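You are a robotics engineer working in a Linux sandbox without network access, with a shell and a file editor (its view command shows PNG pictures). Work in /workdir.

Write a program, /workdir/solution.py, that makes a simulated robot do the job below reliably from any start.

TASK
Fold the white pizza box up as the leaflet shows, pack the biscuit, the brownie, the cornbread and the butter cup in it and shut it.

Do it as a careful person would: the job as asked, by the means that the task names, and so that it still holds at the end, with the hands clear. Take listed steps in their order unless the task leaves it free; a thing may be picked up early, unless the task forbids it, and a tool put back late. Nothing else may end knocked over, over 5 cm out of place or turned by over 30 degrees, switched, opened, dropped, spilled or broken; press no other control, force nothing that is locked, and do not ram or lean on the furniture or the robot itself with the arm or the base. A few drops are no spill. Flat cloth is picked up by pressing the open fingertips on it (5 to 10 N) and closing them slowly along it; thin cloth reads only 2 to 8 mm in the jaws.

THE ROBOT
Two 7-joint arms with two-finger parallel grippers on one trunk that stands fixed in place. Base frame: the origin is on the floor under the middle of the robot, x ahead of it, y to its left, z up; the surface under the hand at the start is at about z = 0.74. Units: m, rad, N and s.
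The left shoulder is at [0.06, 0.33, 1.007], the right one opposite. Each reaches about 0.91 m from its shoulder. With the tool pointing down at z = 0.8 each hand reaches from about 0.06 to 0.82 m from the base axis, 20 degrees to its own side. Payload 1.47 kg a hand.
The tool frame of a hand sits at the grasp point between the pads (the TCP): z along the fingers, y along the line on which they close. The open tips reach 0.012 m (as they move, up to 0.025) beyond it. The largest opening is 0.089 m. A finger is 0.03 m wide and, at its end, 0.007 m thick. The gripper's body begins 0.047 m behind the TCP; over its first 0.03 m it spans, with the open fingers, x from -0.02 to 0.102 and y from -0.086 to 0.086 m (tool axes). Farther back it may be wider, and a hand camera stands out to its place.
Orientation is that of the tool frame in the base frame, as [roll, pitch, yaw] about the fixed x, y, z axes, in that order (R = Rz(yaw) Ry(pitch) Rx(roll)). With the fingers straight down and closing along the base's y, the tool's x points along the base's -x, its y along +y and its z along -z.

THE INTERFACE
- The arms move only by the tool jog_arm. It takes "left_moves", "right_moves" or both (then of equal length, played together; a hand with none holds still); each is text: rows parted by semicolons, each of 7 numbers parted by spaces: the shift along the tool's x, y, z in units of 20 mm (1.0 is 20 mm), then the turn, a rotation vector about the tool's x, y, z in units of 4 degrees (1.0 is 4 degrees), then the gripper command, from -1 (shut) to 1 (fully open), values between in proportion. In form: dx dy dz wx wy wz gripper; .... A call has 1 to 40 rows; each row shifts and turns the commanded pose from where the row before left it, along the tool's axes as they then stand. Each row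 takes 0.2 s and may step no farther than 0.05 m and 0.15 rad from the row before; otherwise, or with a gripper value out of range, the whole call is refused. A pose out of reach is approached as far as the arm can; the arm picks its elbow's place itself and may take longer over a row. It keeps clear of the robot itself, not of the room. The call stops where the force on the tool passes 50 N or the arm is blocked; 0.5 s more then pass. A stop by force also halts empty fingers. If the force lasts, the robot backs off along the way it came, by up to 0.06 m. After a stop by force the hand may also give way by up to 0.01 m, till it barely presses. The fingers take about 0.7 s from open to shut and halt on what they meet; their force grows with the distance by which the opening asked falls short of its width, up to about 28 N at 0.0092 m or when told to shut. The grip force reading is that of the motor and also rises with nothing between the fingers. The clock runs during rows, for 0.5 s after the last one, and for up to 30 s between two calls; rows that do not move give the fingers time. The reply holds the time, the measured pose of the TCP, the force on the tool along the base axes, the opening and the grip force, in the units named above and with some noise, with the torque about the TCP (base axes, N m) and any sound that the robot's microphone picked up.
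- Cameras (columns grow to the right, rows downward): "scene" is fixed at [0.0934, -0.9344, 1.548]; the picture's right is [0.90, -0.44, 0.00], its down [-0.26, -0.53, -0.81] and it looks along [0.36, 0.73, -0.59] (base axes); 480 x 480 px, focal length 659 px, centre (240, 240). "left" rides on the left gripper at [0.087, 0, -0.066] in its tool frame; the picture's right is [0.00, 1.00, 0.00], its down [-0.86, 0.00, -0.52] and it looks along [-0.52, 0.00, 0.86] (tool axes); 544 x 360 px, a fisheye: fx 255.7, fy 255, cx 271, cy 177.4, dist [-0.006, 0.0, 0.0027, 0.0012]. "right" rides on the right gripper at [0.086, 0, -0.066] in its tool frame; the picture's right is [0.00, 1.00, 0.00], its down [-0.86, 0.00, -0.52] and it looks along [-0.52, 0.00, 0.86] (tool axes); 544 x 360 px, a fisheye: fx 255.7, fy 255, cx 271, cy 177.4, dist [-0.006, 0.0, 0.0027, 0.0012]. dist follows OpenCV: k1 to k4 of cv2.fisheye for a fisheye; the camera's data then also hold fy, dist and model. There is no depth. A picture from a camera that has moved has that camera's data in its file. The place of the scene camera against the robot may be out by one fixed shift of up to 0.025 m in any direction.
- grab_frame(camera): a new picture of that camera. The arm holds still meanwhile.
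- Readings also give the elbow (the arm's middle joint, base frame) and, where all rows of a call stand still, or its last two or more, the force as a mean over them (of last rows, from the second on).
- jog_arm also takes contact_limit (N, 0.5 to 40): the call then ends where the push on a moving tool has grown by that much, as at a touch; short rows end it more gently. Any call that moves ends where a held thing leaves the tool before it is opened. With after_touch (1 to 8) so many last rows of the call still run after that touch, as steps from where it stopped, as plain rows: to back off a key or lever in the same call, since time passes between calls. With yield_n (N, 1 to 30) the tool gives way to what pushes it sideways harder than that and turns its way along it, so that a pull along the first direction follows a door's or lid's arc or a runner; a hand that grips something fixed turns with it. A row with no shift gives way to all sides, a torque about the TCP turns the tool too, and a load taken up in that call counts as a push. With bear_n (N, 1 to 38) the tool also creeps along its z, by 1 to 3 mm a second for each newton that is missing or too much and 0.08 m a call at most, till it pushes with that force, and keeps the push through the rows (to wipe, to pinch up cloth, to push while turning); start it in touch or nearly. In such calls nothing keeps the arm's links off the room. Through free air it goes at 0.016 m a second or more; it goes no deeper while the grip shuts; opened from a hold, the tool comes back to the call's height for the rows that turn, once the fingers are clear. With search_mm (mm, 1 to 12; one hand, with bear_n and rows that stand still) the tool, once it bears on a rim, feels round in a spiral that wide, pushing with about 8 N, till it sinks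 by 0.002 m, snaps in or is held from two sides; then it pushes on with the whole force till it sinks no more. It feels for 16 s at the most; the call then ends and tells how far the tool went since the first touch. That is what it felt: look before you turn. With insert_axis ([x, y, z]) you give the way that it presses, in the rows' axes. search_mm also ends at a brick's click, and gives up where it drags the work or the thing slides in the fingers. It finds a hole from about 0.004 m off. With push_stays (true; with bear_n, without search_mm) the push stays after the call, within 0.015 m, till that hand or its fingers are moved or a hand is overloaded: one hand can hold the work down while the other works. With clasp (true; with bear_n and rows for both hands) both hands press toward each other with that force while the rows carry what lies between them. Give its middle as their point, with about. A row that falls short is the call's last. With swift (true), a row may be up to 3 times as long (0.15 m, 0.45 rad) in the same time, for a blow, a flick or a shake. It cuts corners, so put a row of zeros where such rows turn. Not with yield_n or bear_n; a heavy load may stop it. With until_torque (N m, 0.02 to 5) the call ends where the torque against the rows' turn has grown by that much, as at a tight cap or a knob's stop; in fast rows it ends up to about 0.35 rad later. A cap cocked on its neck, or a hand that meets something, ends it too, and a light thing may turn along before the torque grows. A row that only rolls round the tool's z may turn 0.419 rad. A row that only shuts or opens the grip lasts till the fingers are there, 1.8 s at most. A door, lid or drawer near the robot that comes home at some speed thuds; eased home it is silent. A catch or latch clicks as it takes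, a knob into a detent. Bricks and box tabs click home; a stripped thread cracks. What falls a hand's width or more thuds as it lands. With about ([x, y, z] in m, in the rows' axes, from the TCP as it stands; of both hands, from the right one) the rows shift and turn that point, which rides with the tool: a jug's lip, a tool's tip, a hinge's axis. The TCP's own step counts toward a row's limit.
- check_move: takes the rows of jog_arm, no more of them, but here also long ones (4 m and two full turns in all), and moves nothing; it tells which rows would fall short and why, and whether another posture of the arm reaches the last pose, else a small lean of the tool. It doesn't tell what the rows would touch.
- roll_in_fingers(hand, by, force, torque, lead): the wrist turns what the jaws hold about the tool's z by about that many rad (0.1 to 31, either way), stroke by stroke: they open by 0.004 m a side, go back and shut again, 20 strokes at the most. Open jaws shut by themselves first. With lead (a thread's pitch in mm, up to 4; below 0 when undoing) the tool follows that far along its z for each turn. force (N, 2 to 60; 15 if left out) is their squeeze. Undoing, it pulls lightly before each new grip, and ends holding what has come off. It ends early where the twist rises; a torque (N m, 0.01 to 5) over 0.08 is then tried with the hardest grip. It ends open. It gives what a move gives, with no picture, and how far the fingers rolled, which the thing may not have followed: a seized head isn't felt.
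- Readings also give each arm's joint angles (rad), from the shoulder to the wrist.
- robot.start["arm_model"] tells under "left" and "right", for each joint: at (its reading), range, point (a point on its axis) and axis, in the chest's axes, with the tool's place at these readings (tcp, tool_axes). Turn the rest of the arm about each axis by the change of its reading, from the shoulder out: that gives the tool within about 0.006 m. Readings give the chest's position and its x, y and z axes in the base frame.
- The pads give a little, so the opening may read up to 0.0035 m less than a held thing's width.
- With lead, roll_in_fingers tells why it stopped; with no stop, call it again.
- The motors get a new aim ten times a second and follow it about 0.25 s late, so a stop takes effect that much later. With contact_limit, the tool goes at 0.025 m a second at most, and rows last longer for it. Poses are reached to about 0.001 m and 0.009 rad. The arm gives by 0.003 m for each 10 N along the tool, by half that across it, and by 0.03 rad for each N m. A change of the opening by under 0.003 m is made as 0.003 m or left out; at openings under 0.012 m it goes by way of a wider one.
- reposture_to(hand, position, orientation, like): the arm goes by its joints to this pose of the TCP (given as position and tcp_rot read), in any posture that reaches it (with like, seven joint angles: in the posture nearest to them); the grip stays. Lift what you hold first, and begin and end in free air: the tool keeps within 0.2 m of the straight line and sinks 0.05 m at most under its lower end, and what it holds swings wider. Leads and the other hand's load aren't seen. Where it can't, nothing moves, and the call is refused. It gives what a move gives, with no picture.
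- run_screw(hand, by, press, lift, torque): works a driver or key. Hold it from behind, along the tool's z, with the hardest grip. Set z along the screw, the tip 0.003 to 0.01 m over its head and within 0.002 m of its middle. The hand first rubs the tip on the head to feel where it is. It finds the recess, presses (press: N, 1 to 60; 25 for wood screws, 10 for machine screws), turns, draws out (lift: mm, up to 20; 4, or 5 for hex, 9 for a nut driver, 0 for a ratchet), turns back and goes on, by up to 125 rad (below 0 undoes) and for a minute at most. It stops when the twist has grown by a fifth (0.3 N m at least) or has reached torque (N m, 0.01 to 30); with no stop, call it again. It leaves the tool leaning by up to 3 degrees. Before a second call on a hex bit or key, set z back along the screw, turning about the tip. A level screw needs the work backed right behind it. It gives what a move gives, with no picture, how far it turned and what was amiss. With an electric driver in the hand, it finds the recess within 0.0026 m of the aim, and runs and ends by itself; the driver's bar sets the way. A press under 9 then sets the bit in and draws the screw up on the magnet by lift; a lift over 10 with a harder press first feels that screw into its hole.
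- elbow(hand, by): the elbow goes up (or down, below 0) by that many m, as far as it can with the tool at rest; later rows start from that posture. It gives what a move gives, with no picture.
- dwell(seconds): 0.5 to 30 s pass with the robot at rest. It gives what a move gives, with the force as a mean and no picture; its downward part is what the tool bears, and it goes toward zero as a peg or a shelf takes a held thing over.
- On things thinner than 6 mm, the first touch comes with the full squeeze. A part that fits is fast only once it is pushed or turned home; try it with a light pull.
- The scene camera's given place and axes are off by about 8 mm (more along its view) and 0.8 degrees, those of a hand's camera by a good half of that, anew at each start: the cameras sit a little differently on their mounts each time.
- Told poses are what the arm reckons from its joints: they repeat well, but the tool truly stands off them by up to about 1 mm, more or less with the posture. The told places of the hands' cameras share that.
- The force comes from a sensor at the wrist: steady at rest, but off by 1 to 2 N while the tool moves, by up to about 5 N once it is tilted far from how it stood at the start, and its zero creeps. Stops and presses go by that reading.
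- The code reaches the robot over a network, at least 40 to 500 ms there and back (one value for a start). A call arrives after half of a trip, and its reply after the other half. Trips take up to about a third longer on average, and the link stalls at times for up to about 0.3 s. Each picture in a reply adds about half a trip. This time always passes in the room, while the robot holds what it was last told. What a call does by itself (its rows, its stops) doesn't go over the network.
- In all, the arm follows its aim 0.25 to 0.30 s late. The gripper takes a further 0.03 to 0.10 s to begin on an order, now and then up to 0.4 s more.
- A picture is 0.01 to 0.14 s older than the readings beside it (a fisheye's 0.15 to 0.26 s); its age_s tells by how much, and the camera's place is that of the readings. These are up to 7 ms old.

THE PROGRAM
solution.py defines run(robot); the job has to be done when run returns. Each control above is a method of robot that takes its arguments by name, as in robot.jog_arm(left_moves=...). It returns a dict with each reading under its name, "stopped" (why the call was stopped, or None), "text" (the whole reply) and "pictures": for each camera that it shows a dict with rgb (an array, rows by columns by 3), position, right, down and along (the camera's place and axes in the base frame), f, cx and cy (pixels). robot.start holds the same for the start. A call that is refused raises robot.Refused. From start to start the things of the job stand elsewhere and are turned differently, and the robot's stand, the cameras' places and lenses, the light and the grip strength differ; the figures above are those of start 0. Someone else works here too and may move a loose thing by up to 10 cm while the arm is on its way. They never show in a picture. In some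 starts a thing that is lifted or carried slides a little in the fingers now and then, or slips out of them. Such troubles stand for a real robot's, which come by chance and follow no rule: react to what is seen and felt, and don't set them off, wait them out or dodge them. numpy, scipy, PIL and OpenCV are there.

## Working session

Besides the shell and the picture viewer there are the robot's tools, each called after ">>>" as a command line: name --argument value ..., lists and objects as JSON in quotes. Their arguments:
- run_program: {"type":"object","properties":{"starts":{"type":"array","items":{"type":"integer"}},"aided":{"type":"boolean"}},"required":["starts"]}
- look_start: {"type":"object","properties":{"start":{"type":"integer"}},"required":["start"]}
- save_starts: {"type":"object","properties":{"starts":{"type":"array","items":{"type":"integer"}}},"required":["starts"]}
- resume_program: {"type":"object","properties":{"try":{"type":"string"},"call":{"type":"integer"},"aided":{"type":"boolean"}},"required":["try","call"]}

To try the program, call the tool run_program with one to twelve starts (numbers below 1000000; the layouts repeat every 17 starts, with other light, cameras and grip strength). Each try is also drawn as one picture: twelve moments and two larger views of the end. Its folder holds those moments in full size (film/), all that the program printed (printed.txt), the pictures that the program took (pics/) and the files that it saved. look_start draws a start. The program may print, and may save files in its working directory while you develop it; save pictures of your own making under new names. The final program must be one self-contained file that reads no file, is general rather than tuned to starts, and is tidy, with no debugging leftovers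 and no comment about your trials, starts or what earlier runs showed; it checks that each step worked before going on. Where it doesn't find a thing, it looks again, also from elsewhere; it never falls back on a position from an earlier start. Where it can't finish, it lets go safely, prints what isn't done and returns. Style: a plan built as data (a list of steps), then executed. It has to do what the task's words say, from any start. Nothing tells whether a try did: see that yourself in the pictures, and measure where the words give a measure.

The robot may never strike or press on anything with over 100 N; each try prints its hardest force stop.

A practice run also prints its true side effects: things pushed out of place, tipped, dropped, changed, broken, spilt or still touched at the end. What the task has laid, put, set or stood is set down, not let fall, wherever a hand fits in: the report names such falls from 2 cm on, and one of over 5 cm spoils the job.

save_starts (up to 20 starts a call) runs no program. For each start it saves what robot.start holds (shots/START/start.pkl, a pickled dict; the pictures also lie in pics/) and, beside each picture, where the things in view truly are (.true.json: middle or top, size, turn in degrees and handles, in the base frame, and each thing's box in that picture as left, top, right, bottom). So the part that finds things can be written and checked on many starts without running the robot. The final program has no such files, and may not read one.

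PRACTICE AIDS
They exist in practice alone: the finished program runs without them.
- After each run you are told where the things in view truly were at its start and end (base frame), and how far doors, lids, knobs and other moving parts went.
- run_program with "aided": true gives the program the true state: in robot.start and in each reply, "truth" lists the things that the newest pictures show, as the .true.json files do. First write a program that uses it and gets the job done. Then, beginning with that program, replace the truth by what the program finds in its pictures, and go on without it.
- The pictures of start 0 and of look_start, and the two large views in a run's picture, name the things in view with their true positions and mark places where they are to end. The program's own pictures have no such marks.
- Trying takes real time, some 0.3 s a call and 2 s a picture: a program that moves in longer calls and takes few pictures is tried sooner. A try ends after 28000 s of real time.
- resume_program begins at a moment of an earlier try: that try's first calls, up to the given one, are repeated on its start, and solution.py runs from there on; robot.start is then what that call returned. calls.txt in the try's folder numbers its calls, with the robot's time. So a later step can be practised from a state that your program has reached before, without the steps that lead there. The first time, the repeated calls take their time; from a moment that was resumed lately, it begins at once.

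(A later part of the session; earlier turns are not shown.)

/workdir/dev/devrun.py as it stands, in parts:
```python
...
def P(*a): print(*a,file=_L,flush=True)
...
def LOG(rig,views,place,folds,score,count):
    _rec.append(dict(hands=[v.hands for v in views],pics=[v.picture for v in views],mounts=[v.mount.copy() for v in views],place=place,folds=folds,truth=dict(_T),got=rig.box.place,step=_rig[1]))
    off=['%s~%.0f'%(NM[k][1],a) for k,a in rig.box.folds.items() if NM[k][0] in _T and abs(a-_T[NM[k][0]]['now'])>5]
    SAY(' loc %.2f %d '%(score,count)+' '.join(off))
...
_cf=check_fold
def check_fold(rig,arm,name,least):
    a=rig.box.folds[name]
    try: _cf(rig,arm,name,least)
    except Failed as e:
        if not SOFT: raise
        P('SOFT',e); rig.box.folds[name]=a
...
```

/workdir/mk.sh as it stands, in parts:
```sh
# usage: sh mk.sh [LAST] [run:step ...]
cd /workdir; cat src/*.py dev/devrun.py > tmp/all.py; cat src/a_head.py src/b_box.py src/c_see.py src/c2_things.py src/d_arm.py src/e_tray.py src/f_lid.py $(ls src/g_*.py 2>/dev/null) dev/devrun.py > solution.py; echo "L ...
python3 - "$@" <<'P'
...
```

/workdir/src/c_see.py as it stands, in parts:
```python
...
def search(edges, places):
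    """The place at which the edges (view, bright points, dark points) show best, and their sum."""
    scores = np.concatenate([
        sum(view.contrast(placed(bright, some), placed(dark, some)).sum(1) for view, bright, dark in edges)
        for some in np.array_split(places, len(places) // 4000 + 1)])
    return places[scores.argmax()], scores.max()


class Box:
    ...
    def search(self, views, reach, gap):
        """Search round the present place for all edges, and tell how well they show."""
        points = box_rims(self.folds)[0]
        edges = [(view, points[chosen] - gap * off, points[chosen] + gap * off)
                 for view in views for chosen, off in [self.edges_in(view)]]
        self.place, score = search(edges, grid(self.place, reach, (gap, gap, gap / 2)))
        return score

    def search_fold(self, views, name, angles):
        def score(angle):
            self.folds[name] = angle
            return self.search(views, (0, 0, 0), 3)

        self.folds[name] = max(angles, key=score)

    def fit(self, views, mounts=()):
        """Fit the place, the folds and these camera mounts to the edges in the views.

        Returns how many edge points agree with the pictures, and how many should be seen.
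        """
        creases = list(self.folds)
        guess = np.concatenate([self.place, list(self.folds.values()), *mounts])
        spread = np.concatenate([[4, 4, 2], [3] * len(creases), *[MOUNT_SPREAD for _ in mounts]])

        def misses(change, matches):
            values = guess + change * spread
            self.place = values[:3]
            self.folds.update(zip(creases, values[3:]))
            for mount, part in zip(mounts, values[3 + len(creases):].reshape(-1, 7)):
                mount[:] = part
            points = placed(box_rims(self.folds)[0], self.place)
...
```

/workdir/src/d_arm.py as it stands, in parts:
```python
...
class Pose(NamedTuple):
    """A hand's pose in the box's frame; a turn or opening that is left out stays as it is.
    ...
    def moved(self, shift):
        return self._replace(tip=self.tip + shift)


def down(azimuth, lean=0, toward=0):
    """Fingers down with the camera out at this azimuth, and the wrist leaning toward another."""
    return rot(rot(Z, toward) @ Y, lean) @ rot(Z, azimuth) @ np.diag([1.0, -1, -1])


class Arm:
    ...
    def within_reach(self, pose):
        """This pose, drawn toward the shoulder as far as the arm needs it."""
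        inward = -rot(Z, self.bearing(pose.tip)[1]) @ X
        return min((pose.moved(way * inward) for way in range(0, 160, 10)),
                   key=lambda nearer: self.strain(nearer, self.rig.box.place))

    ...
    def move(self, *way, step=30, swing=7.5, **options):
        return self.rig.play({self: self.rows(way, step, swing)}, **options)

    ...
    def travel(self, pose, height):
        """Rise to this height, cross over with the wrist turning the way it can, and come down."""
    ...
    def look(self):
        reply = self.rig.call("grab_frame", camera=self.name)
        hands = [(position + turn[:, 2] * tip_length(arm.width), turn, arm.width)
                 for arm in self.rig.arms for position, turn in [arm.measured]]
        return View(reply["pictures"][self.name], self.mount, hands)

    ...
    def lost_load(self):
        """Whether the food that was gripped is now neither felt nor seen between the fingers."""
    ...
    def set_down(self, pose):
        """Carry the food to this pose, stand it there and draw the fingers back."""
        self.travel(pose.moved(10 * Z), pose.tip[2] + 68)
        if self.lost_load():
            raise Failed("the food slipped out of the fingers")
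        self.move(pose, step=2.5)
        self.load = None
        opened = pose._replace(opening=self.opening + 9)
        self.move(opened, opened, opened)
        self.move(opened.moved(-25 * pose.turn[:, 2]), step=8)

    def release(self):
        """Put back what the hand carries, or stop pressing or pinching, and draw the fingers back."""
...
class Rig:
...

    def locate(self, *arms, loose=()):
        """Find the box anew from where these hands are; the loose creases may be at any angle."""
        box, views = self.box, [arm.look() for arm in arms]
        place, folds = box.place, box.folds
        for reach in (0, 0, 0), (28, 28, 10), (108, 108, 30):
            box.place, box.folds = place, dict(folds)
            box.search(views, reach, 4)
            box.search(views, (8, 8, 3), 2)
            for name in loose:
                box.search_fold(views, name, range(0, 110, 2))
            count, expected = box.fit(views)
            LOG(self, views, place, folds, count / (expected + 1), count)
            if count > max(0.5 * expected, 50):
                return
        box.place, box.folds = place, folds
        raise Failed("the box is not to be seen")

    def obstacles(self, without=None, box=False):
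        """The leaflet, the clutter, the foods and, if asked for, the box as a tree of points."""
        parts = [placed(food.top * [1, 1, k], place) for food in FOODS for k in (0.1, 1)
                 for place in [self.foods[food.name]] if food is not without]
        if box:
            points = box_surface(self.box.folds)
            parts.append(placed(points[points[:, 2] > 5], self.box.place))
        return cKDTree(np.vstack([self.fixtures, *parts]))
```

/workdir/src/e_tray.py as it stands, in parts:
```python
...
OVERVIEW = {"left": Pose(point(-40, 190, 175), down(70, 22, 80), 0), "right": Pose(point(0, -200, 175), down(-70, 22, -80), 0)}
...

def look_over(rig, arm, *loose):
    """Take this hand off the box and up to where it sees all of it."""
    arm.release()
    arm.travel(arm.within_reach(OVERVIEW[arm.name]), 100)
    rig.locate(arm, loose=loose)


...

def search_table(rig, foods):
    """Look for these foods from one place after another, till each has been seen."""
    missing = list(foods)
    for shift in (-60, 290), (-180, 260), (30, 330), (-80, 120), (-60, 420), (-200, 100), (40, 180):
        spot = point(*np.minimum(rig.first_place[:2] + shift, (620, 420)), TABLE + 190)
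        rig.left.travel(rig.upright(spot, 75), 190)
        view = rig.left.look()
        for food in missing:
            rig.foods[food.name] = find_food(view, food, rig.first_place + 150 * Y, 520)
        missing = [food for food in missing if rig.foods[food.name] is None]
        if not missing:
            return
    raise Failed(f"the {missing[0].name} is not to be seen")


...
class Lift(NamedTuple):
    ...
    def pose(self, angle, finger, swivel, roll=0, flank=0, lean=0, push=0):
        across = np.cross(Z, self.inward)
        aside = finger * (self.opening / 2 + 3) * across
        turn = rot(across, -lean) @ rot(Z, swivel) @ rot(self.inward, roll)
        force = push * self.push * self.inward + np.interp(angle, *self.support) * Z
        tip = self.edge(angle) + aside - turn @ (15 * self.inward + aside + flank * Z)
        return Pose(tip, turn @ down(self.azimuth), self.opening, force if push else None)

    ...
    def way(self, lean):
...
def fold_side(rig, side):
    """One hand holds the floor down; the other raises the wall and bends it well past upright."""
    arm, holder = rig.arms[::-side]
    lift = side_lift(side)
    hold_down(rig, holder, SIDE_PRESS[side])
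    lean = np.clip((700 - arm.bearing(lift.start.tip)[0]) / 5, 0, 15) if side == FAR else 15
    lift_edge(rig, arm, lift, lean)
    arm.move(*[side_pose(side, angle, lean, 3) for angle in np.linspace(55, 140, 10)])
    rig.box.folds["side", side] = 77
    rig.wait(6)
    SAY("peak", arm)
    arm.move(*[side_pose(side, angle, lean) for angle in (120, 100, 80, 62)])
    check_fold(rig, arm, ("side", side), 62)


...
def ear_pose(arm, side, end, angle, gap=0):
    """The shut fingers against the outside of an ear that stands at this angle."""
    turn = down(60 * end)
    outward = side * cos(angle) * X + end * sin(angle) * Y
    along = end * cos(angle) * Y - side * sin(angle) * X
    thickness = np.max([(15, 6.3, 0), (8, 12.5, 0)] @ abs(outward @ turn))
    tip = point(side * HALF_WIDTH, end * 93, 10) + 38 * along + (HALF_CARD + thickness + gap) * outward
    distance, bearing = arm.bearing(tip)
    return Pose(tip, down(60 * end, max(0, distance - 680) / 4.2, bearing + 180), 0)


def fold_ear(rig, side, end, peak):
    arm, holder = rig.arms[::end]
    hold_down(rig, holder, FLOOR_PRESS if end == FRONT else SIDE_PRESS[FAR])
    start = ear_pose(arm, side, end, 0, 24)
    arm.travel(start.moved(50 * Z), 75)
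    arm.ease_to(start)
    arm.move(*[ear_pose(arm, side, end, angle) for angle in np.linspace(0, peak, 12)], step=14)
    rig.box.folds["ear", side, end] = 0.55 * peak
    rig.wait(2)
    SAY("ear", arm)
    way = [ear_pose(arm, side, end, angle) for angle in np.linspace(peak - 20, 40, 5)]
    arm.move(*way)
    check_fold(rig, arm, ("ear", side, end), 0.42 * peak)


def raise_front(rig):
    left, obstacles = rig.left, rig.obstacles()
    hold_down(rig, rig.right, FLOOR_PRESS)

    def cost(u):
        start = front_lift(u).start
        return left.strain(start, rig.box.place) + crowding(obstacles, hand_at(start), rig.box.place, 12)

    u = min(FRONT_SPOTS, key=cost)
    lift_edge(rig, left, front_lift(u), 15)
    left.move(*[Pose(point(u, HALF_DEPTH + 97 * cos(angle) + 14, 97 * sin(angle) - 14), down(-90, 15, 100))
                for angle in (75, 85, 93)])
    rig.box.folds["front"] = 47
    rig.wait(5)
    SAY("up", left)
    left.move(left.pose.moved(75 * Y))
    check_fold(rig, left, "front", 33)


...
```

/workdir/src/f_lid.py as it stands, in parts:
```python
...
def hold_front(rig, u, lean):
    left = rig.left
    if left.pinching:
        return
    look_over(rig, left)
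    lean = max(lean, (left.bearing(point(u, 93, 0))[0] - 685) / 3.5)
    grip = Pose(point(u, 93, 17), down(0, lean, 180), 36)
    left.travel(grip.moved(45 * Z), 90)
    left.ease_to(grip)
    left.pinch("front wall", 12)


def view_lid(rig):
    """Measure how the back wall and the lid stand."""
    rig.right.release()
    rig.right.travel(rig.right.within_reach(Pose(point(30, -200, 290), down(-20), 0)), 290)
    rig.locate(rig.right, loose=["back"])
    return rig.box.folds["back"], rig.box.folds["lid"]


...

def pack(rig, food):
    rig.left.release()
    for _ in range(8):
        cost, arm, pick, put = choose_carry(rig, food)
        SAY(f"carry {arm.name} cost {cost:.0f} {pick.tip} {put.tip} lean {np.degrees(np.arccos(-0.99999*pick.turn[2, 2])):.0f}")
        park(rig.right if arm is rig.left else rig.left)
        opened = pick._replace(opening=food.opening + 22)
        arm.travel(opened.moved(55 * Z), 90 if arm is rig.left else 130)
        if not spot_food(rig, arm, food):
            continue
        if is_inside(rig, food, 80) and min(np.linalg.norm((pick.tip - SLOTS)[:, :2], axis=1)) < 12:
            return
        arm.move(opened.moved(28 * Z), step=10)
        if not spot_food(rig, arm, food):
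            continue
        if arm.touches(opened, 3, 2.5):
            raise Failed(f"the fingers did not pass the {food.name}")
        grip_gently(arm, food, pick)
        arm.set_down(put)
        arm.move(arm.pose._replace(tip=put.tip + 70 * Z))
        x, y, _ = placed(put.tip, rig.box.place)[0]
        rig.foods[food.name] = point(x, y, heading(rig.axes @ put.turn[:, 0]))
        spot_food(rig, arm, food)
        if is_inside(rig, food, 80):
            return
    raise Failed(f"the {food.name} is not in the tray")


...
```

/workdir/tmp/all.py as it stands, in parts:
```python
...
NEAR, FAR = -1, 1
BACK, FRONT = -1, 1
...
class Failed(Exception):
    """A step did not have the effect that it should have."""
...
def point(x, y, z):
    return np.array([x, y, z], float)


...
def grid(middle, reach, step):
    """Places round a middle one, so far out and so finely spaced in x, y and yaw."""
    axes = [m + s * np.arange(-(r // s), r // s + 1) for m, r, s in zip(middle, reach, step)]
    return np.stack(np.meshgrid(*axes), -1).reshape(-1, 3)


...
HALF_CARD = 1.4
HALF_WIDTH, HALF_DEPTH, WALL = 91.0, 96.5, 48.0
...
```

```bash
cd /workdir && cat runs/052_start1/log.txt | grep -Ev "^push|^walk" | cut -c1-200; cat dev/fake.py
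```

```text
#0 find the blank, the leaflet and the foods call 0 t=0
 loc 0.97 2211 e[0. 0.1 0.5]
#1 fold the near side up call 27 t=64
 loc 0.98 274 e[-0.6 0.1 0.5]
 loc 0.99 229 e[-0.8 0.2 0.5]
peak L[-75.2 28.5 27.8] F[-3.6 -0.7 4.8] e[0.4 1. -0.5] ns=137 nfe=-5 nbe=-5
   !! LT3
 loc 0.84 237 ns~109 e[-1.4 0.3 0.4] ns=80 nfe=-1 nbe=-1
#2 bring the blank within reach call 51 t=117
shift [0. 0. 0.] cost 0 was 0 e[-1.4 0.3 0.4]
#3 fold the far side up call 51 t=117
 loc 0.83 203 e[-0.6 -0.9 0.4]
 loc 0.83 195 ns~118 e[-1.1 -0.3 0.5]
peak R[76. -19.4 26.4] F[2.5 0.2 4.5] e[-3.3 -0.9 -0.5] fs=135
   !! LT4
 loc 0.73 210 ns~120 e[0.2 0.1 0. ] fs=79
#4 turn the far back ear in call 76 t=176
ear R[64.3 -62.9 9.3] F[-0.2 -0.4 0.2] e[0.2 0.1 0. ] fs=75 fbe=154
 loc 0.82 215 ns~118 e[-0.9 -0.4 0.2] fbe=88
#5 turn the near back ear in call 83 t=197
ear R[-62.1 -62.9 9.9] F[0.8 -0.2 0.4] e[-0.9 -0.4 0.2] ns=77 nbe=157
 loc 0.79 208 ns~118 nbe~-2 e[-0.8 -0.8 0.1] nbe=90
SOFT the crease is bent by only -2 degrees
#6 turn the far front ear in call 90 t=216
 loc 0.74 237 e[0.1 -0.2 0.1]
 loc 0.75 208 ns~111 e[-0.2 0.4 0.1]
ear L[49.1 92.2 10.5] F[-0.6 0.5 0.4] e[-1.2 0.6 0.1] fs=83 ffe=113
 loc 0.75 192 ns~110 e[-0.7 0.9 0.2] fs=72 ffe=63
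#7 turn the near front ear in call 104 t=254
ear L[-50.9 91.6 10.7] F[-0.2 0.6 0.2] e[-0.9 -0.1 0.2] ns=83 nfe=116
 loc 0.75 182 ns~111 e[-0.2 -0.3 0.4] ns=79 nfe=65
#8 raise the front wall call 111 t=273
up L[-49.6 106.4 82.5] F[0.7 1.9 -0.7] e[-1.3 -1.1 0.4] nfe=89 ffe=89 fw=88 wt=6 iw=6
 loc 0.59 135 ns~110 nfe~62 e[-2.2 -0.1 0.5] nfe=72 ffe=70 fw=48 wt=1 iw=1
#9 roll the front wall over the ears call 128 t=319
 loc 0.67 168 ns~110 nfe~62 e[-2.4 0.2 0.6]
 loc 0.72 174 nfe~56 e[1.3 -0. -0.5] ns=90 nfe=86 fw=44
level ease 0 L[11.1 64.2 52.7] F[1.2 1.5 6.7] e[1.8 -3.2 -1.5] fs=88 nfe=90 ffe=108 fw=91 wt=82 iw=10
b L[9.7 77.8 27.5] F[-0.1 0.7 4.8] e[1.3 -0. -0.5] fs=90 ffe=90 wt=98 iw=18
down L[10.3 75.5 9.5] F[-0.4 1.9 4.7] e[0.4 0.2 0.5] iw=30
shut 9.2 L[10.6 93.9 5.2] F[0.3 0.7 2.3] e[1.5 1. 0.5] fs=88 wt=71 iw=109
#10 seat its tabs call 149 t=370
   !! heard: click, click
seat L[9.4 92.3 52.4] F[2.4 -4.2 14.8] e[0.5 1.1 0.5] wt=82 iw=97
#11 bring the lid within reach call 153 t=378
shift [-20. 10. -12.] cost 4 was 133 e[1.3 -0. 0.5]
shifted R[-90.3 -34.3 15.1] F[1.2 -0.1 1.3] e[1.3 0.3 0.5]
#12 raise the back wall and the lid call 156 t=384
 loc 0.82 192 wt~72 e[2. -2.7 0.3]
under R[-110.7 -259.4 66.2] F[2.5 0.2 2.9] e[1.9 2.3 0.3]
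pinched R[-111. -243.5 130.7] F[1.5 -2. 2.9] e[1.9 0.3 0.3] lid=8
led R[-109.1 -68.1 195.6] F[-2.2 -1.3 -0.9] e[2.9 0.3 0.3]
#13 fold the near wing in call 173 t=433
twisted 3.2 R[-81.2 -180.9 180.9] F[0.4 0.3 -0.3] e[1. -1.7 0.3] lid=3 nw=100
#14 fold the far wing in call 178 t=447
 loc 0.64 204 wt~96 e[-3. -0.2 0.8]
twisted 3.2 R[82.7 -245.4 133.1] F[3.7 -1.6 5.6] e[-3. -0.2 0.8] fwg=99 fl=-3
#15 fold the flap in call 189 t=477
 loc 0.62 195 wt~98 e[-1.6 0.4 0.6] fl=-1
bent 3.2 R[-19.9 -282.4 135.4] F[-2.1 -1.4 -0.8] e[-1.6 0.4 0.6] lid=0 nw=57 fl=99
 loc 0.65 236 fbe~98 nbe~99 fw~78 wt~108 e[-2.9 9.4 0.5] fl=57
END e[-2.9 9.4 0.5]
last e[-2.9 9.4 0.5] bw=34 fwg=57
"""kinematic stand-in: reports reach problems and arm-arm clearance"""
import sys,os,pickle,numpy as np,traceback
from scipy.spatial.transform import Rotation as Rot
os.chdir('/workdir/tmp')
G={}; exec(open('../dev/lib1.py').read(),G); CH=G['CH']; tiplen=G['tiplen']
LAY=pickle.load(open('../dev/layouts.pkl','rb'))
def boxes(w):
    t=tiplen(w); z=lambda h:24.5-h
    return np.array([[-15,15,-12-w/2,12+w/2,t-45,t],[-15,15,-49-.42*w,49+.42*w,t-80,t-52],[-33,33,-52,52,z(175),z(71)],[70,102,-20,20,z(110),z(73)],[33,85,-8,8,z(150),z(110)],[-62,-30,-20,20,z(150),z(105)]])
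def pts(B):
    g=np.array([[i,j,k] for i in (0,.25,.5,.75,1) for j in (0,.25,.5,.75,1) for k in (0,.33,.66,1)])
    return np.vstack([b[::2]+g*(b[1::2]-b[::2]) for b in B])
def shape(h,q,w):
    p,R,P,A=CH[h].fk(q); f=p-R[:,2]*175; k=p-R[:,2]*247
    seg=lambda a,b,n:a+np.linspace(0,1,n)[:,None]*(b-a)
    return p,R,boxes(w),np.vstack([seg(f,k,4),seg(k,P[5],4),seg(P[5],P[3],14),seg(P[3],P[1],8)])
def sdf(s,X):
    p,R,B,C=s; x=(X-p)@R
    d=np.linalg.norm(np.maximum(np.maximum(B[:,None,::2]-x,x-B[:,None,1::2]),0),axis=2).min(0)
    return np.minimum(d,np.linalg.norm(X[:,None]-C,axis=2).min(1)-48)
NM=['fing','link','body','cam','mount','bbox']
def part(s,x):
    p,R,B,C=s; y=(x-p)@R; d=np.r_[np.linalg.norm(np.maximum(np.maximum(B[:,::2]-y,y-B[:,1::2]),0),axis=1),np.linalg.norm(x-C,axis=1)-48]; i=d.argmin()
    return NM[i] if i<6 else 'arm%d'%(i-6)
def clear(a,b):
    best=(999,None)
    for x,y in((a,b),(b,a)):
        X=np.vstack([x[0]+pts(x[2])@x[1].T,x[3]]); d=sdf(y,X); d[-len(x[3]):]-=48; i=d.argmin()
        if d[i]<best[0]: best=(d[i],X[i])
    return best[0],'L.%s/R.%s'%(part(a,best[1]),part(b,best[1]))
WHO={}
class Fake:
    class Refused(Exception): pass
    def __init__(s,n):
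        s.start=pickle.load(open(f'../shots/{n}/start.pkl','rb')); T=dict(LAY[n])
        for k in G['SH']: T['white pizza box '+k]={'name':'white pizza box '+k,'now':0,'centre':None}
        del T['white pizza box lid']; s.n=n; s.truth=list(T.values()); s.start['truth']=s.truth; s.t=0
        s.q={h:np.array(s.start[h+'_joint angles']) for h in CH}; s.w={h:88.8 for h in CH}; s.rep={}
        s.pose={h:(np.array(s.start[h+'_position'])*1000,Rot.from_euler('xyz',s.start[h+'_tcp_rot']).as_matrix()) for h in CH}
    def out(s,stop=None):
        o={'time':s.t,'stopped':stop,'text':'','truth':s.truth,'pictures':s.start['pictures']}
        for h,(p,R) in s.pose.items(): o.update({h+'_position':p/1000,h+'_tcp_rot':Rot.from_matrix(R).as_euler('xyz'),h+'_joint angles':s.q[h],h+'_gripper_width':s.w[h]/1000,h+'_wrist_force':[5,5,0],h+'_moment':[0,0,0],h+'_grasp_force':0})
        return o
    def put(s,h,p,R,like=None):
        q=np.array(s.q[h] if like is None else like); q[2]=0; s.pose[h]=(p,R); q2,e=CH[h].ik(p,R,q); s.q[h]=q2 if e*300<1 else q; return e
    def look(s,hs,e):
        tag='>'.join('%s:%d'%(f.name,f.lineno) for f in traceback.extract_stack() if f.filename=='sol' and f.name not in('send','go','fly','still'))
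        r=s.rep.setdefault(tag,[999,0,0,0]); c=clear(*[shape(h,s.q[h],s.w[h]) for h in CH])
        if c[0]<r[0]: r[0]=c[0]; WHO[tag,s.n]=c[1]
        r[1]=max(r[1],e*300)
        for h in hs*int("posture" not in tag):
            P=CH[h].fk(s.q[h])[2]; r[2]=max(r[2],np.linalg.norm(P[5]-P[1])); r[3]=max(r[3],abs(np.degrees(s.q[h][6])))
            bad=(s.q[h]<CH[h].rng[:,0])|(s.q[h]>CH[h].rng[:,1])
            if bad.any(): r[1]=901+bad.argmax()
    def jog_arm(s,left_moves=None,right_moves=None,contact_limit=None,**kw):
        M={h:[np.array(r.split(),float) for r in m.split(';')] for h,m in(('left',left_moves),('right',right_moves)) if m}; s.t+=1
        for i in range(len(list(M.values())[0])):
            e=0; s.t+=.2
            for h in M:
                r=M[h][i]; p,R=s.pose[h]; s.w[h]=(r[6]+1)*44.4; p=p+R@r[:3]*20; R=R@Rot.from_rotvec(np.radians(r[3:6]*4)).as_matrix(); e=max(e,s.put(h,p,R))
                if contact_limit:
                    s.t+=max(0,np.linalg.norm(r[:3])*20/25-.2)
                    if p[2]+R[2,2]*tiplen(s.w[h])-15*abs(R[2,0])-(6.3+s.w[h]/2)*abs(R[2,1])<740: return s.out('touch')
            s.look(list(M),e)
        return s.out()
    def reposture_to(s,hand,position,orientation,like=None):
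        s.t+=5; s.look([hand],s.put(hand,np.array(position)*1000,Rot.from_euler('xyz',orientation).as_matrix(),like)); return s.out()
    def dwell(s,seconds): s.t+=seconds; return s.out()
    def grab_frame(s,camera): return s.out()
if __name__=='__main__':
    src=open('../solution.py').read().replace("raise RuntimeError('slipped')",'pass'); tot={}
    for n in eval(sys.argv[1]):
        S={}; exec(compile(src,'sol','exec'),S); f=Fake(n)
        try: S['run'](f)
        except Exception: print(n,traceback.format_exc()[-400:])
        for k,r in f.rep.items(): tot.setdefault(k,[]).append((n,*r))
    print('time %.0f'%f.t)
    for k,v in tot.items():
        v=np.array(v); i=[v[:,1].argmin(),v[:,2].argmax(),v[:,3].argmax(),v[:,4].argmax()]; bad=[v[i[0],1]<15,v[i[1],2]>1,v[i[2],3]>632,v[i[3],4]>130]
        if any(bad): print(k,WHO[k,int(v[i[0],0])] if bad[0] else '',*['%s %.0f(#%d)'%(t,v[j,c+1],v[j,0]) for c,(t,j,x) in enumerate(zip(('clear','ikerr','wrist','q7'),i,bad)) if x])
```

```bash
cd /workdir && python3 - <<'P'
import re
def sub(f,a,b):
    s=open(f).read(); assert s.count(a)==1,(f,a,s.count(a)); open(f,'w').write(s.replace(a,b))
f='src/c_see.py'
sub(f,'''        self.place, score = search(edges, grid(self.place, reach, (gap, gap, gap / 2)))
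        return score

    def search_fold(self, views, name, angles):
        def score(angle):
            self.folds[name] = angle
            return self.search(views, (0, 0, 0), 3)

        self.folds[name] = max(angles, key=score)

    def fit(self, views, mounts=()):
        """Fit the place, the folds and these camera mounts to the edges in the views.
''','''        places = grid(self.place, (reach, reach, reach / 3), (gap, gap, gap / 2))
        self.place, score = search(edges, places)
        return score

    def search_fold(self, views, name, angles):
        def score(angle):
            self.folds[name] = angle
            return self.search(views, 0, 2)

        self.folds[name] = max(angles, key=score)

    def fit(self, views, mounts=(), play=4):
        """Fit the place, within its play, the folds and these camera mounts to the edges in the views.
''')
sub(f,'[[4, 4, 2], [3]','[[play, play, play / 2], [3]')
f='src/d_arm.py'
s=open(f).read(); i=s.index('    def locate(self'); j=s.index('    def obstacles(')
s=s[:i]+'''    def locate(self, *arms, loose=()):
        """Find the box anew from where these hands are, and the angles of the loose creases."""
        box, views = self.box, [arm.look() for arm in arms]
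        place, folds = box.place, box.folds
        held = any(arm.pinching for arm in self.arms)
        for reach in 0.05 if held else 8, 28, 108:
            box.place, box.folds = place, dict(folds)
            box.search(views, reach, 4)
            box.search(views, min(reach, 8), 2)
            if "back" in loose:
                box.search_fold(views, "back", range(0, 100))
            count, expected = box.fit(views, play=min(reach, 4))
            box.folds = {**folds, **{name: box.folds[name] for name in loose}}
            LOG(self, views, place, folds, count / (expected + 1), count)
            if count > max(0.5 * expected, 50):
                return
        box.place, box.folds = place, folds
        raise Failed("the box is not to be seen")

'''+s[j:]
s=s.replace('''        self.travel(pose.moved(10 * Z), pose.tip[2] + 68)
        if self.lost_load():
            raise Failed("the food slipped out of the fingers")
''','''        self.travel(pose.moved(68 * Z), pose.tip[2] + 68)
        PEEK(self.rig, self)
        self.move(pose.moved(10 * Z), step=15)
        if self.lost_load():
            raise Failed("the food slipped out of the fingers")
''')
open(f,'w').write(s)
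f='src/e_tray.py'
s=open(f).read(); i=s.index('def look_over('); j=s.index('def search_table(')
s=s[:i]+'''def look_over(rig, arm):
    """Take this hand off the box and up to where it sees all of it."""
    arm.release()
    arm.travel(arm.within_reach(OVERVIEW[arm.name]), 100)
    rig.locate(arm)


def check_fold(rig, arm, name):
    """Fail if this panel shows better where it was than where it should be now."""
    box, angle, errors = rig.box, rig.box.folds[name], np.arange(-10, 11, 2)
    views = [arm.look()]
    box.search_fold(views, name, np.append(errors, angle + errors))
    LOG(rig, views, box.place, {**box.folds, name: angle}, -1, box.folds[name])
    box.folds[name] = angle if box.folds[name] > angle / 2 else 0
    if not box.folds[name]:
        raise Failed("the crease is still flat")


'''+s[j:]
open(f,'w').write(s)
sub(f,'    check_fold(rig, arm, ("side", side), 62)','    look_over(rig, arm)\n    check_fold(rig, arm, ("side", side))')
sub(f,'    check_fold(rig, left, "front", 33)','    look_over(rig, left)\n    check_fold(rig, left, "front")')
sub(f,'    rig.box.folds["front"] = 47','    rig.box.folds.update({"front": 47, ("ear", NEAR, FRONT): 71, ("ear", FAR, FRONT): 71})')
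sub(f,'''    arm.move(*way)
    check_fold(rig, arm, ("ear", side, end), 0.42 * peak)''','''    arm.move(*way, way[-1].moved(70 * Z))
    check_fold(rig, arm, ("ear", side, end))''')
sub(f,'''    turn = down(60 * end)
    outward = side''','''    outward = side''')
sub(f,'''    thickness = np.max([(15, 6.3, 0), (8, 12.5, 0)] @ abs(outward @ turn))
    tip = point(side * HALF_WIDTH, end * 93, 10) + 38 * along + (HALF_CARD + thickness + gap) * outward
    distance, bearing = arm.bearing(tip)
    return Pose(tip, down(60 * end, max(0, distance - 680) / 4.2, bearing + 180), 0)
''','''    thickness = np.max([(15, 6.3, 0), (8, 12.5, 0)] @ abs(outward @ down(60 * end)))
    tip = point(side * HALF_WIDTH, end * 93, 10) + 38 * along + (HALF_CARD + thickness + gap) * outward
    distance, bearing = arm.bearing(tip)
    turn = down(60 * end, max(0, distance - 680) / 3.8, bearing + 180)
    return Pose(tip + 40 * max(turn[:, 2] @ outward, 0) * outward, turn, 0)
''')
sub(f,'ear_pose(arm, side, end, 0, 24)','ear_pose(arm, side, end, 0, 25)')
f='src/f_lid.py'
sub(f,'loose=["back"]','loose=("back", "lid")')
sub(f,'''def pack(rig, food):
    rig.left.release()
''','''def pack(rig, food):
    if rig.left.pinching:
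        rig.left.release()
        PEEK(rig, rig.left)
''')
f='dev/devrun.py'
sub(f,'''def check_fold(rig,arm,name,least):
    a=rig.box.folds[name]
    try: _cf(rig,arm,name,least)''','''def PEEK(rig,arm):
    p,f=rig.box.place,dict(rig.box.folds); P(' peek')
    try: rig.locate(arm)
    except Failed: pass
    rig.box.place,rig.box.folds=p,f
def check_fold(rig,arm,name):
    a=rig.box.folds[name]
    try: _cf(rig,arm,name)''')
P
sh mk.sh && time python3 dev/fake2.py "range(0,17)"
```

```text
0 [-10. 10. 0.] cost 2 was 29 [10. -10. 9.] cost 3 was 105 | r0/0 l1/0 l34/10 l13/0
1 [0. 0. 0.] cost 0 was 0 [-40. 10. -12.] cost 4 was 146 | r1/0 r1/0 l11/0 r21/20
2 [-60. 10. 21.] cost 47 was 219 [0. 10. -12.] cost 3 was 79 | r4/0 r2/0 r17/10 r56/45
3 [0. -20. 0.] cost 2 was 53 [-20. 0. 9.] cost 3 was 38 | r4/0 l1/0 l11/0 r9/0
4 [-60. 0. -6.] cost 4 was 144 [0. 10. -9.] cost 3 was 68 | r0/0 r8/10 l27/20 l144/45 r10/0
5 [10. 0. 0.] cost 2 was 5 [20. -10. 9.] cost 3 was 101 | r4/0 r6/10 l42/45 r12/0 l31/20
6 [-20. 0. 0.] cost 2 was 34 [-10. 10. -6.] cost 2 was 76 | r0/0 r0/0 l10/0 r9/0
7 [-10. 10. 3.] cost 2 was 38 [-10. 20. -9.] cost 3 was 115 | r0/0 r1/0 l10/0 l26/20
8 [60. 40. -15.] cost 7 was 84 [0. -40. 21.] cost 162 was 403 | l6/0 l39/45 r103/10 l11/0 l9/0
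9 [-10. 10. 0.] cost 2 was 8 [-10. 0. 0.] cost 2 was 4 | r4/0 r2/0 r26/20 r105/45
10 [-50. -20. -9.] cost 4 was 154 [0. 0. 3.] cost 2 was 17 | r4/0 r2/0 l11/0 l32/30
11 [0. 0. 0.] cost 0 was 0 [60. -20. 21.] cost 64 was 356 | l0/0 r0/0 l11/0 r11/0
12 [0. 10. 21.] cost 37 was 83 [0. 20. 3.] cost 2 was 38 | r6/0 r2/0 l10/0 l8/0
13 [-30. -20. 0.] cost 3 was 118 [10. -10. 3.] cost 2 was 30 | r0/0 r7/10 l19/10 l26/20
14 [50. -10. 9.] cost 4 was 67 [0. 0. 3.] cost 2 was 11 | r4/0 r1/0 r10/0 r17/10
15 [-40. -20. 0.] cost 3 was 77 [-20. 30. -12.] cost 4 was 151 | r4/0 r5/10 l11/0 r21/20
16 [-30. -20. 0.] cost 3 was 60 [30. 0. 9.] cost 3 was 121 | r0/0 l11/0 r11/10 l43/20
time 727
survey:884  ikerr 907(#2) q7 177(#2)
fold_side:1024  wrist 637(#4)
fold_wing:1264  q7 147(#8)
fold_wing:1268  q7 141(#8)
fold_wing:1261  ikerr 1(#1) wrist 648(#4)
fold_flap:1274  wrist 639(#1)
pack:1374  ikerr 905(#5) wrist 648(#11) q7 371(#5)
pack:1376  ikerr 905(#5) q7 371(#5)
pack:1381  ikerr 905(#5) q7 353(#5)
pack:1384  ikerr 905(#5) wrist 637(#4) q7 352(#5)
pack:1386  ikerr 905(#5) wrist 634(#4) q7 352(#5)
pack:1387  ikerr 905(#2) q7 353(#5)
pack:1388  ikerr 905(#2) q7 319(#5)
lower_lid:1429  ikerr 905(#5) q7 320(#5)
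lower_lid:1430  ikerr 905(#2) q7 380(#2)
lower_lid:1431  ikerr 905(#5) q7 312(#5)
lower_lid:1433  ikerr 905(#2) q7 380(#2)
lower_lid:1434  ikerr 905(#2) q7 228(#2)
lower_lid:1437  ikerr 905(#2) wrist 645(#11) q7 260(#2)
lower_lid:1440  ikerr 905(#5) q7 308(#5)
lower_lid:1441  ikerr 905(#5) q7 349(#5)
lower_lid:1443  ikerr 905(#2) wrist 642(#11) q7 348(#5)
lower_lid:1446  ikerr 905(#2) wrist 639(#11) q7 366(#5)
lower_lid:1450  ikerr 907(#3) q7 379(#5)
lower_lid:1452  ikerr 905(#2) q7 275(#2)
shut_lid:1461  ikerr 905(#2) q7 275(#2)
shut_lid:1462  ikerr 905(#5) q7 371(#5)
shut_lid:1464  ikerr 905(#2) q7 244(#2)
shut_lid:1465  ikerr 905(#5) q7 344(#5)
shut_lid:1466  ikerr 905(#5) q7 330(#5)
shut_lid:1468  ikerr 905(#5) q7 342(#5)
shut_lid:1470  ikerr 905(#5) q7 344(#5)
shut_lid:1471  ikerr 905(#5) q7 321(#5)
shut_lid:1474  ikerr 905(#5) q7 326(#5)
shut_lid:1475  ikerr 905(#2) q7 250(#2)
clear_hands:1482  ikerr 905(#2) q7 371(#5)
real	3m58.905s
user	3m56.009s
sys	0m1.243s
```

>>> run_program --starts '[0,6,7,11]' --aided true

```text
start 0: the program ran to its end; ended at 317 s after 138 calls; force stops 0; side effects: pie box is still touched; picture: runs/053_start0/film.png
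truly, at the start (base frame, m): white pizza box middle [0.528, -0.017, 0.741], turned 177.0 degrees; biscuit middle [0.417, 0.245, 0.752], turned -11.0 degrees; white pizza box inside top [0.528, -0.019, 0.743], turned 177.0 degrees; brownie middle [0.585, 0.233, 0.751], turned 6.0 degrees; cornbread middle [0.771, 0.185, 0.752], turned 85.0 degrees; butter cup middle [0.681, 0.189, 0.75], turned 15.0 degrees; white pizza box right back ear middle [0.407, -0.132, 0.741], turned to 0.0 degrees (shut 90.0, open 0.0); white pizza box back wall middle [0.522, -0.138, 0.741], turned to -0.0 degrees (shut 90.0, open 0.0); white pizza box right side middle [0.413, -0.012, 0.741], turned to 0.0 degrees (shut 90.0, open 0.0); white pizza box right lid wing middle [0.411, -0.252, 0.741], turned to 0.0 degrees (shut 90.0, open 0.0); white pizza box lid middle [0.517, -0.253, 0.741], turned to 0.0 degrees (shut 90.0, open 0.0); white pizza box left back ear middle [0.638, -0.143, 0.741], turned to 0.0 degrees (shut 90.0, open 0.0); white pizza box left side middle [0.644, -0.023, 0.741], turned to 0.0 degrees (shut 90.0, open 0.0); white pizza box right front ear middle [0.419, 0.11, 0.741], turned to -0.0 degrees (shut 90.0, open 0.0); white pizza box left lid wing middle [0.622, -0.262, 0.741], turned to 0.0 degrees (shut 90.0, open 0.0); white pizza box front wall middle [0.534, 0.103, 0.741], turned to -0.0 degrees (shut 90.0, open 0.0)
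truly, at the end (base frame, m): white pizza box middle [0.517, -0.018, 0.741], turned 176.0 degrees; biscuit middle [0.417, 0.245, 0.752], turned -11.0 degrees; white pizza box inside top [0.517, -0.02, 0.743], turned 176.0 degrees; brownie middle [0.585, 0.233, 0.751], turned 6.0 degrees; cornbread middle [0.771, 0.185, 0.752], turned 85.0 degrees; butter cup middle [0.681, 0.189, 0.75], turned 15.0 degrees; white pizza box back wall middle [0.509, -0.139, 0.741], turned to 0.0 degrees (shut 90.0, open 0.0); white pizza box right back ear middle [0.437, -0.107, 0.773], turned to 88.6 degrees (shut 90.0, open 0.0); white pizza box left back ear middle [0.585, -0.118, 0.773], turned to 86.3 degrees (shut 90.0, open 0.0); white pizza box right side middle [0.418, -0.011, 0.764], turned to 70.9 degrees (shut 90.0, open 0.0); white pizza box left side middle [0.617, -0.025, 0.764], turned to 69.8 degrees (shut 90.0, open 0.0); white pizza box inner wall middle [0.528, 0.13, 0.8], turned to 1.4 degrees (shut 90.0, open 0.0); white pizza box front wall middle [0.525, 0.094, 0.759], turned to 47.8 degrees (shut 90.0, open 0.0); white pizza box right front ear middle [0.451, 0.089, 0.773], turned to 70.9 degrees (shut 90.0, open 0.0); white pizza box left front ear middle [0.598, 0.079, 0.774], turned to 70.1 degrees (shut 90.0, open 0.0); white pizza box wall top middle [0.526, 0.113, 0.78], turned to 1.4 degrees (shut 90.0, open 0.0)
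truly, parts that move: white pizza box right back ear turns from 90 (shut) to 0 (open) degrees: 0 at the start, -4 to 157.5 on the way, 88.6 at the end; white pizza box back wall turns from 90 (shut) to 0 (open) degrees: -0 at the start, -0 to -0 on the way, 0 at the end; white pizza box right side turns from 90 (shut) to 0 (open) degrees: 0 at the start, 0 to 136.5 on the way, 70.9 at the end; white pizza box right lid wing turns from 90 (shut) to 0 (open) degrees: 0 at the start, 0 to 0 on the way, 0 at the end; white pizza box lid turns from 90 (shut) to 0 (open) degrees: 0 at the start, 0 to 0 on the way, -0 at the end; white pizza box left back ear turns from 90 (shut) to 0 (open) degrees: 0 at the start, -3.1 to 154.4 on the way, 86.3 at the end; white pizza box left side turns from 90 (shut) to 0 (open) degrees: 0 at the start, 0 to 136 on the way, 69.8 at the end; white pizza box right front ear turns from 90 (shut) to 0 (open) degrees: -0 at the start, -4.1 to 114.9 on the way, 70.9 at the end

start 6: the program ran to its end; ended at 319 s after 148 calls; force stops 0; side effects: pie box right side is still touched; picture: runs/053_start6/film.png
truly, at the start (base frame, m): white pizza box middle [0.553, -0.237, 0.741], turned -179.0 degrees; biscuit middle [0.346, -0.074, 0.752], turned -74.0 degrees; white pizza box inside top [0.553, -0.238, 0.743], turned -179.0 degrees; brownie middle [0.353, 0.058, 0.751], turned -129.0 degrees; cornbread middle [0.517, 0.037, 0.752], turned 78.0 degrees; butter cup middle [0.673, -0.015, 0.75], turned 46.0 degrees; white pizza box right side middle [0.437, -0.239, 0.741], turned to 0.0 degrees (shut 90.0, open 0.0); white pizza box right back ear middle [0.44, -0.359, 0.741], turned to 0.0 degrees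 (shut 90.0, open 0.0); white pizza box right front ear middle [0.435, -0.117, 0.741], turned to -0.0 degrees (shut 90.0, open 0.0); white pizza box back wall middle [0.555, -0.358, 0.741], turned to -0.0 degrees (shut 90.0, open 0.0); white pizza box front wall middle [0.55, -0.116, 0.741], turned to -0.0 degrees (shut 90.0, open 0.0); white pizza box wall top middle [0.549, -0.089, 0.741], turned to -0.0 degrees (shut 90.0, open 0.0); white pizza box inner wall middle [0.549, -0.062, 0.741], turned to 0.0 degrees (shut 90.0, open 0.0); white pizza box left side middle [0.668, -0.234, 0.741], turned to 0.0 degrees (shut 90.0, open 0.0); white pizza box right lid wing middle [0.452, -0.478, 0.741], turned to 0.0 degrees (shut 90.0, open 0.0); white pizza box left back ear middle [0.67, -0.355, 0.741], turned to 0.0 degrees (shut 90.0, open 0.0)
truly, at the end (base frame, m): white pizza box middle [0.538, -0.239, 0.741], turned 179.0 degrees; biscuit middle [0.346, -0.074, 0.752], turned -74.0 degrees; white pizza box inside top [0.538, -0.24, 0.743], turned 179.0 degrees; brownie middle [0.353, 0.058, 0.751], turned -129.0 degrees; cornbread middle [0.517, 0.037, 0.752], turned 78.0 degrees; butter cup middle [0.673, -0.015, 0.75], turned 46.0 degrees; white pizza box right side middle [0.444, -0.237, 0.766], turned to 84.9 degrees (shut 90.0, open 0.0); white pizza box right back ear middle [0.469, -0.331, 0.768], turned to 89.0 degrees (shut 90.0, open 0.0); white pizza box back wall middle [0.535, -0.359, 0.741], turned to 0.0 degrees (shut 90.0, open 0.0); white pizza box right front ear middle [0.475, -0.14, 0.768], turned to 81.3 degrees (shut 90.0, open 0.0); white pizza box inner wall middle [0.54, -0.086, 0.796], turned to 1.3 degrees (shut 90.0, open 0.0);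 white pizza box left back ear middle [0.611, -0.335, 0.773], turned to 86.7 degrees (shut 90.0, open 0.0); white pizza box wall top middle [0.54, -0.105, 0.777], turned to 1.3 degrees (shut 90.0, open 0.0); white pizza box front wall middle [0.54, -0.124, 0.758], turned to 43.2 degrees (shut 90.0, open 0.0); white pizza box left side middle [0.638, -0.241, 0.764], turned to 69.2 degrees (shut 90.0, open 0.0); white pizza box right lid wing middle [0.427, -0.476, 0.742], turned to 0.0 degrees (shut 90.0, open 0.0)
truly, parts that move: white pizza box right side turns from 90 (shut) to 0 (open) degrees: 0 at the start, 0 to 136.8 on the way, 84.9 at the end; white pizza box right back ear turns from 90 (shut) to 0 (open) degrees: 0 at the start, -4.8 to 159.4 on the way, 89 at the end; white pizza box right front ear turns from 90 (shut) to 0 (open) degrees: -0 at the start, -4.8 to 113.4 on the way, 81.3 at the end; white pizza box back wall turns from 90 (shut) to 0 (open) degrees: -0 at the start, -0 to -0 on the way, 0 at the end; white pizza box front wall turns from 90 (shut) to 0 (open) degrees: -0 at the start, -0 to 87.6 on the way, 43.2 at the end; white pizza box wall top turns from 90 (shut) to 0 (open) degrees: -0 at the start, -0 to 12.6 on the way, 1.3 at the end; white pizza box inner wall turns from 90 (shut) to 0 (open) degrees: 0 at the start, 0 to 11.8 on the way, 1.3 at the end; white pizza box left side turns from 90 (shut) to 0 (open) degrees: 0 at the start, 0 to 135.4 on the way, 69.2 at the end

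start 7: the program ran to its end; ended at 454 s after 192 calls; force stops 0; side effects: pie box front is still touched; pie box inner is still touched; picture: runs/053_start7/film.png
truly, at the start (base frame, m): white pizza box middle [0.539, -0.199, 0.741], turned -173.0 degrees; biscuit middle [0.362, 0.042, 0.752], turned -5.0 degrees; white pizza box inside top [0.539, -0.2, 0.743], turned -173.0 degrees; brownie middle [0.566, 0.069, 0.751], turned 75.0 degrees; cornbread middle [0.655, 0.039, 0.752], turned -110.0 degrees; butter cup middle [0.784, 0.098, 0.75], turned 9.0 degrees; white pizza box back wall middle [0.554, -0.318, 0.741], turned to -0.0 degrees (shut 90.0, open 0.0); white pizza box right back ear middle [0.439, -0.332, 0.741], turned to 0.0 degrees (shut 90.0, open 0.0); white pizza box right side middle [0.424, -0.213, 0.741], turned to 0.0 degrees (shut 90.0, open 0.0); white pizza box lid middle [0.568, -0.433, 0.741], turned to 0.0 degrees (shut 90.0, open 0.0); white pizza box right lid wing middle [0.463, -0.449, 0.741], turned to 0.0 degrees (shut 90.0, open 0.0); white pizza box left back ear middle [0.668, -0.304, 0.741], turned to 0.0 degrees (shut 90.0, open 0.0); white pizza box left side middle [0.653, -0.184, 0.741], turned to 0.0 degrees (shut 90.0, open 0.0); white pizza box left lid wing middle [0.673, -0.423, 0.741], turned to 0.0 degrees (shut 90.0, open 0.0); white pizza box front wall middle [0.523, -0.079, 0.741], turned to -0.0 degrees (shut 90.0, open 0.0); white pizza box right front ear middle [0.409, -0.092, 0.741], turned to -0.0 degrees (shut 90.0, open 0.0)
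truly, at the end (base frame, m): white pizza box middle [0.505, -0.175, 0.742], turned -177.0 degrees; biscuit middle [0.362, 0.042, 0.752], turned -5.0 degrees; white pizza box inside top [0.505, -0.177, 0.743], turned -177.0 degrees; brownie middle [0.566, 0.069, 0.751], turned 75.0 degrees; cornbread middle [0.655, 0.039, 0.752], turned -110.0 degrees; butter cup middle [0.784, 0.098, 0.75], turned 9.0 degrees; white pizza box wall top middle [0.501, -0.082, 0.79], turned to 81.5 degrees (shut 90.0, open 0.0); white pizza box inner wall middle [0.501, -0.085, 0.767], turned to 99.0 degrees (shut 90.0, open 0.0); white pizza box front wall middle [0.5, -0.078, 0.766], turned to 89.8 degrees (shut 90.0, open 0.0); white pizza box left front ear middle [0.563, -0.079, 0.766], turned to 89.6 degrees (shut 90.0, open 0.0); white pizza box right side middle [0.413, -0.179, 0.766], turned to 89.6 degrees (shut 90.0, open 0.0); white pizza box left side middle [0.597, -0.17, 0.766], turned to 88.9 degrees (shut 90.0, open 0.0); white pizza box right back ear middle [0.445, -0.271, 0.766], turned to 89.4 degrees (shut 90.0, open 0.0); white pizza box left back ear middle [0.575, -0.266, 0.766], turned to 86.8 degrees (shut 90.0, open 0.0); white pizza box lid flap middle [0.52, -0.478, 0.883], turned to 0.0 degrees (shut 90.0, open 0.0); white pizza box back wall middle [0.511, -0.291, 0.756], turned to 35.4 degrees (shut 90.0, open 0.0)
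truly, parts that move: white pizza box back wall turns from 90 (shut) to 0 (open) degrees: -0 at the start, -0.1 to 35.7 on the way, 35.4 at the end; white pizza box right back ear turns from 90 (shut) to 0 (open) degrees: 0 at the start, -4.4 to 158.9 on the way, 89.4 at the end; white pizza box right side turns from 90 (shut) to 0 (open) degrees: 0 at the start, 0 to 136.6 on the way, 89.6 at the end; white pizza box lid turns from 90 (shut) to 0 (open) degrees: 0 at the start, -1.3 to 11.5 on the way, -0.8 at the end; white pizza box right lid wing turns from 90 (shut) to 0 (open) degrees: 0 at the start, -0.1 to 99.2 on the way, 56.7 at the end; white pizza box left back ear turns from 90 (shut) to 0 (open) degrees: 0 at the start, -3.2 to 154.8 on the way, 86.8 at the end; white pizza box left side turns from 90 (shut) to 0 (open) degrees: 0 at the start, 0 to 136 on the way, 88.9 at the end; white pizza box left lid wing turns from 90 (shut) to 0 (open) degrees: 0 at the start, 0 to 0 on the way, 0 at the end

start 11: the program ran to its end; ended at 259 s after 112 calls; force stops 0; side effects: pie box is still touched; picture: runs/053_start11/film.png
truly, at the start (base frame, m): white pizza box middle [0.547, -0.102, 0.741], turned 143.0 degrees; biscuit middle [0.612, 0.192, 0.752], turned -134.0 degrees; white pizza box inside top [0.546, -0.104, 0.743], turned 143.0 degrees; brownie middle [0.406, 0.199, 0.751], turned 51.0 degrees; cornbread middle [0.706, 0.193, 0.752], turned -120.0 degrees; butter cup middle [0.499, 0.2, 0.75], turned -22.0 degrees; white pizza box right back ear middle [0.383, -0.13, 0.741], turned to 0.0 degrees (shut 90.0, open 0.0); white pizza box right side middle [0.455, -0.033, 0.741], turned to 0.0 degrees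 (shut 90.0, open 0.0); white pizza box back wall middle [0.475, -0.199, 0.741], turned to -0.0 degrees (shut 90.0, open 0.0); white pizza box right lid wing middle [0.32, -0.232, 0.741], turned to 0.0 degrees (shut 90.0, open 0.0); white pizza box lid middle [0.406, -0.292, 0.741], turned to 0.0 degrees (shut 90.0, open 0.0); white pizza box right front ear middle [0.528, 0.065, 0.741], turned to -0.0 degrees (shut 90.0, open 0.0); white pizza box left back ear middle [0.568, -0.268, 0.741], turned to 0.0 degrees (shut 90.0, open 0.0); white pizza box front wall middle [0.619, -0.006, 0.741], turned to -0.0 degrees (shut 90.0, open 0.0); white pizza box left side middle [0.64, -0.172, 0.741], turned to 0.0 degrees (shut 90.0, open 0.0); white pizza box wall top middle [0.636, 0.016, 0.741], turned to -0.0 degrees (shut 90.0, open 0.0)
truly, at the end (base frame, m): white pizza box middle [0.549, -0.114, 0.741], turned 142.0 degrees; biscuit middle [0.612, 0.192, 0.752], turned -134.0 degrees; white pizza box inside top [0.548, -0.115, 0.743], turned 142.0 degrees; brownie middle [0.406, 0.199, 0.751], turned 51.0 degrees; cornbread middle [0.706, 0.193, 0.752], turned -120.0 degrees; butter cup middle [0.499, 0.2, 0.75], turned -22.0 degrees; white pizza box left front ear middle [0.702, -0.077, 0.764], turned to -1.1 degrees (shut 90.0, open 0.0); white pizza box back wall middle [0.475, -0.209, 0.741], turned to 0.0 degrees (shut 90.0, open 0.0); white pizza box right back ear middle [0.436, -0.144, 0.771], turned to 89.8 degrees (shut 90.0, open 0.0); white pizza box left back ear middle [0.549, -0.232, 0.772], turned to 89.4 degrees (shut 90.0, open 0.0); leaflet middle [0.845, -0.104, 0.873], turned -92.0 degrees; white pizza box right side middle [0.473, -0.054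, 0.765], turned to 77.4 degrees (shut 90.0, open 0.0); white pizza box left side middle [0.627, -0.174, 0.765], turned to 73.5 degrees (shut 90.0, open 0.0); white pizza box front wall middle [0.623, -0.018, 0.742], turned to 0.0 degrees (shut 90.0, open 0.0); white pizza box wall top middle [0.64, 0.003, 0.742], turned to -0.0 degrees (shut 90.0, open 0.0); white pizza box inner wall middle [0.656, 0.025, 0.742], turned to -0.0 degrees (shut 90.0, open 0.0)
truly, parts that move: white pizza box right back ear turns from 90 (shut) to 0 (open) degrees: 0 at the start, -3.9 to 159 on the way, 89.8 at the end; white pizza box right side turns from 90 (shut) to 0 (open) degrees: 0 at the start, 0 to 136.4 on the way, 77.4 at the end; white pizza box back wall turns from 90 (shut) to 0 (open) degrees: -0 at the start, -0 to -0 on the way, 0 at the end; white pizza box right lid wing turns from 90 (shut) to 0 (open) degrees: 0 at the start, 0 to 0 on the way, 0 at the end; white pizza box lid turns from 90 (shut) to 0 (open) degrees: 0 at the start, 0 to 0 on the way, -0 at the end; white pizza box right front ear turns from 90 (shut) to 0 (open) degrees: -0 at the start, -3.9 to -0 on the way, -0.9 at the end; white pizza box left back ear turns from 90 (shut) to 0 (open) degrees: 0 at the start, -2.9 to 156.4 on the way, 89.4 at the end; white pizza box front wall turns from 90 (shut) to 0 (open) degrees: -0 at the start, -0 to -0 on the way, 0 at the end
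```

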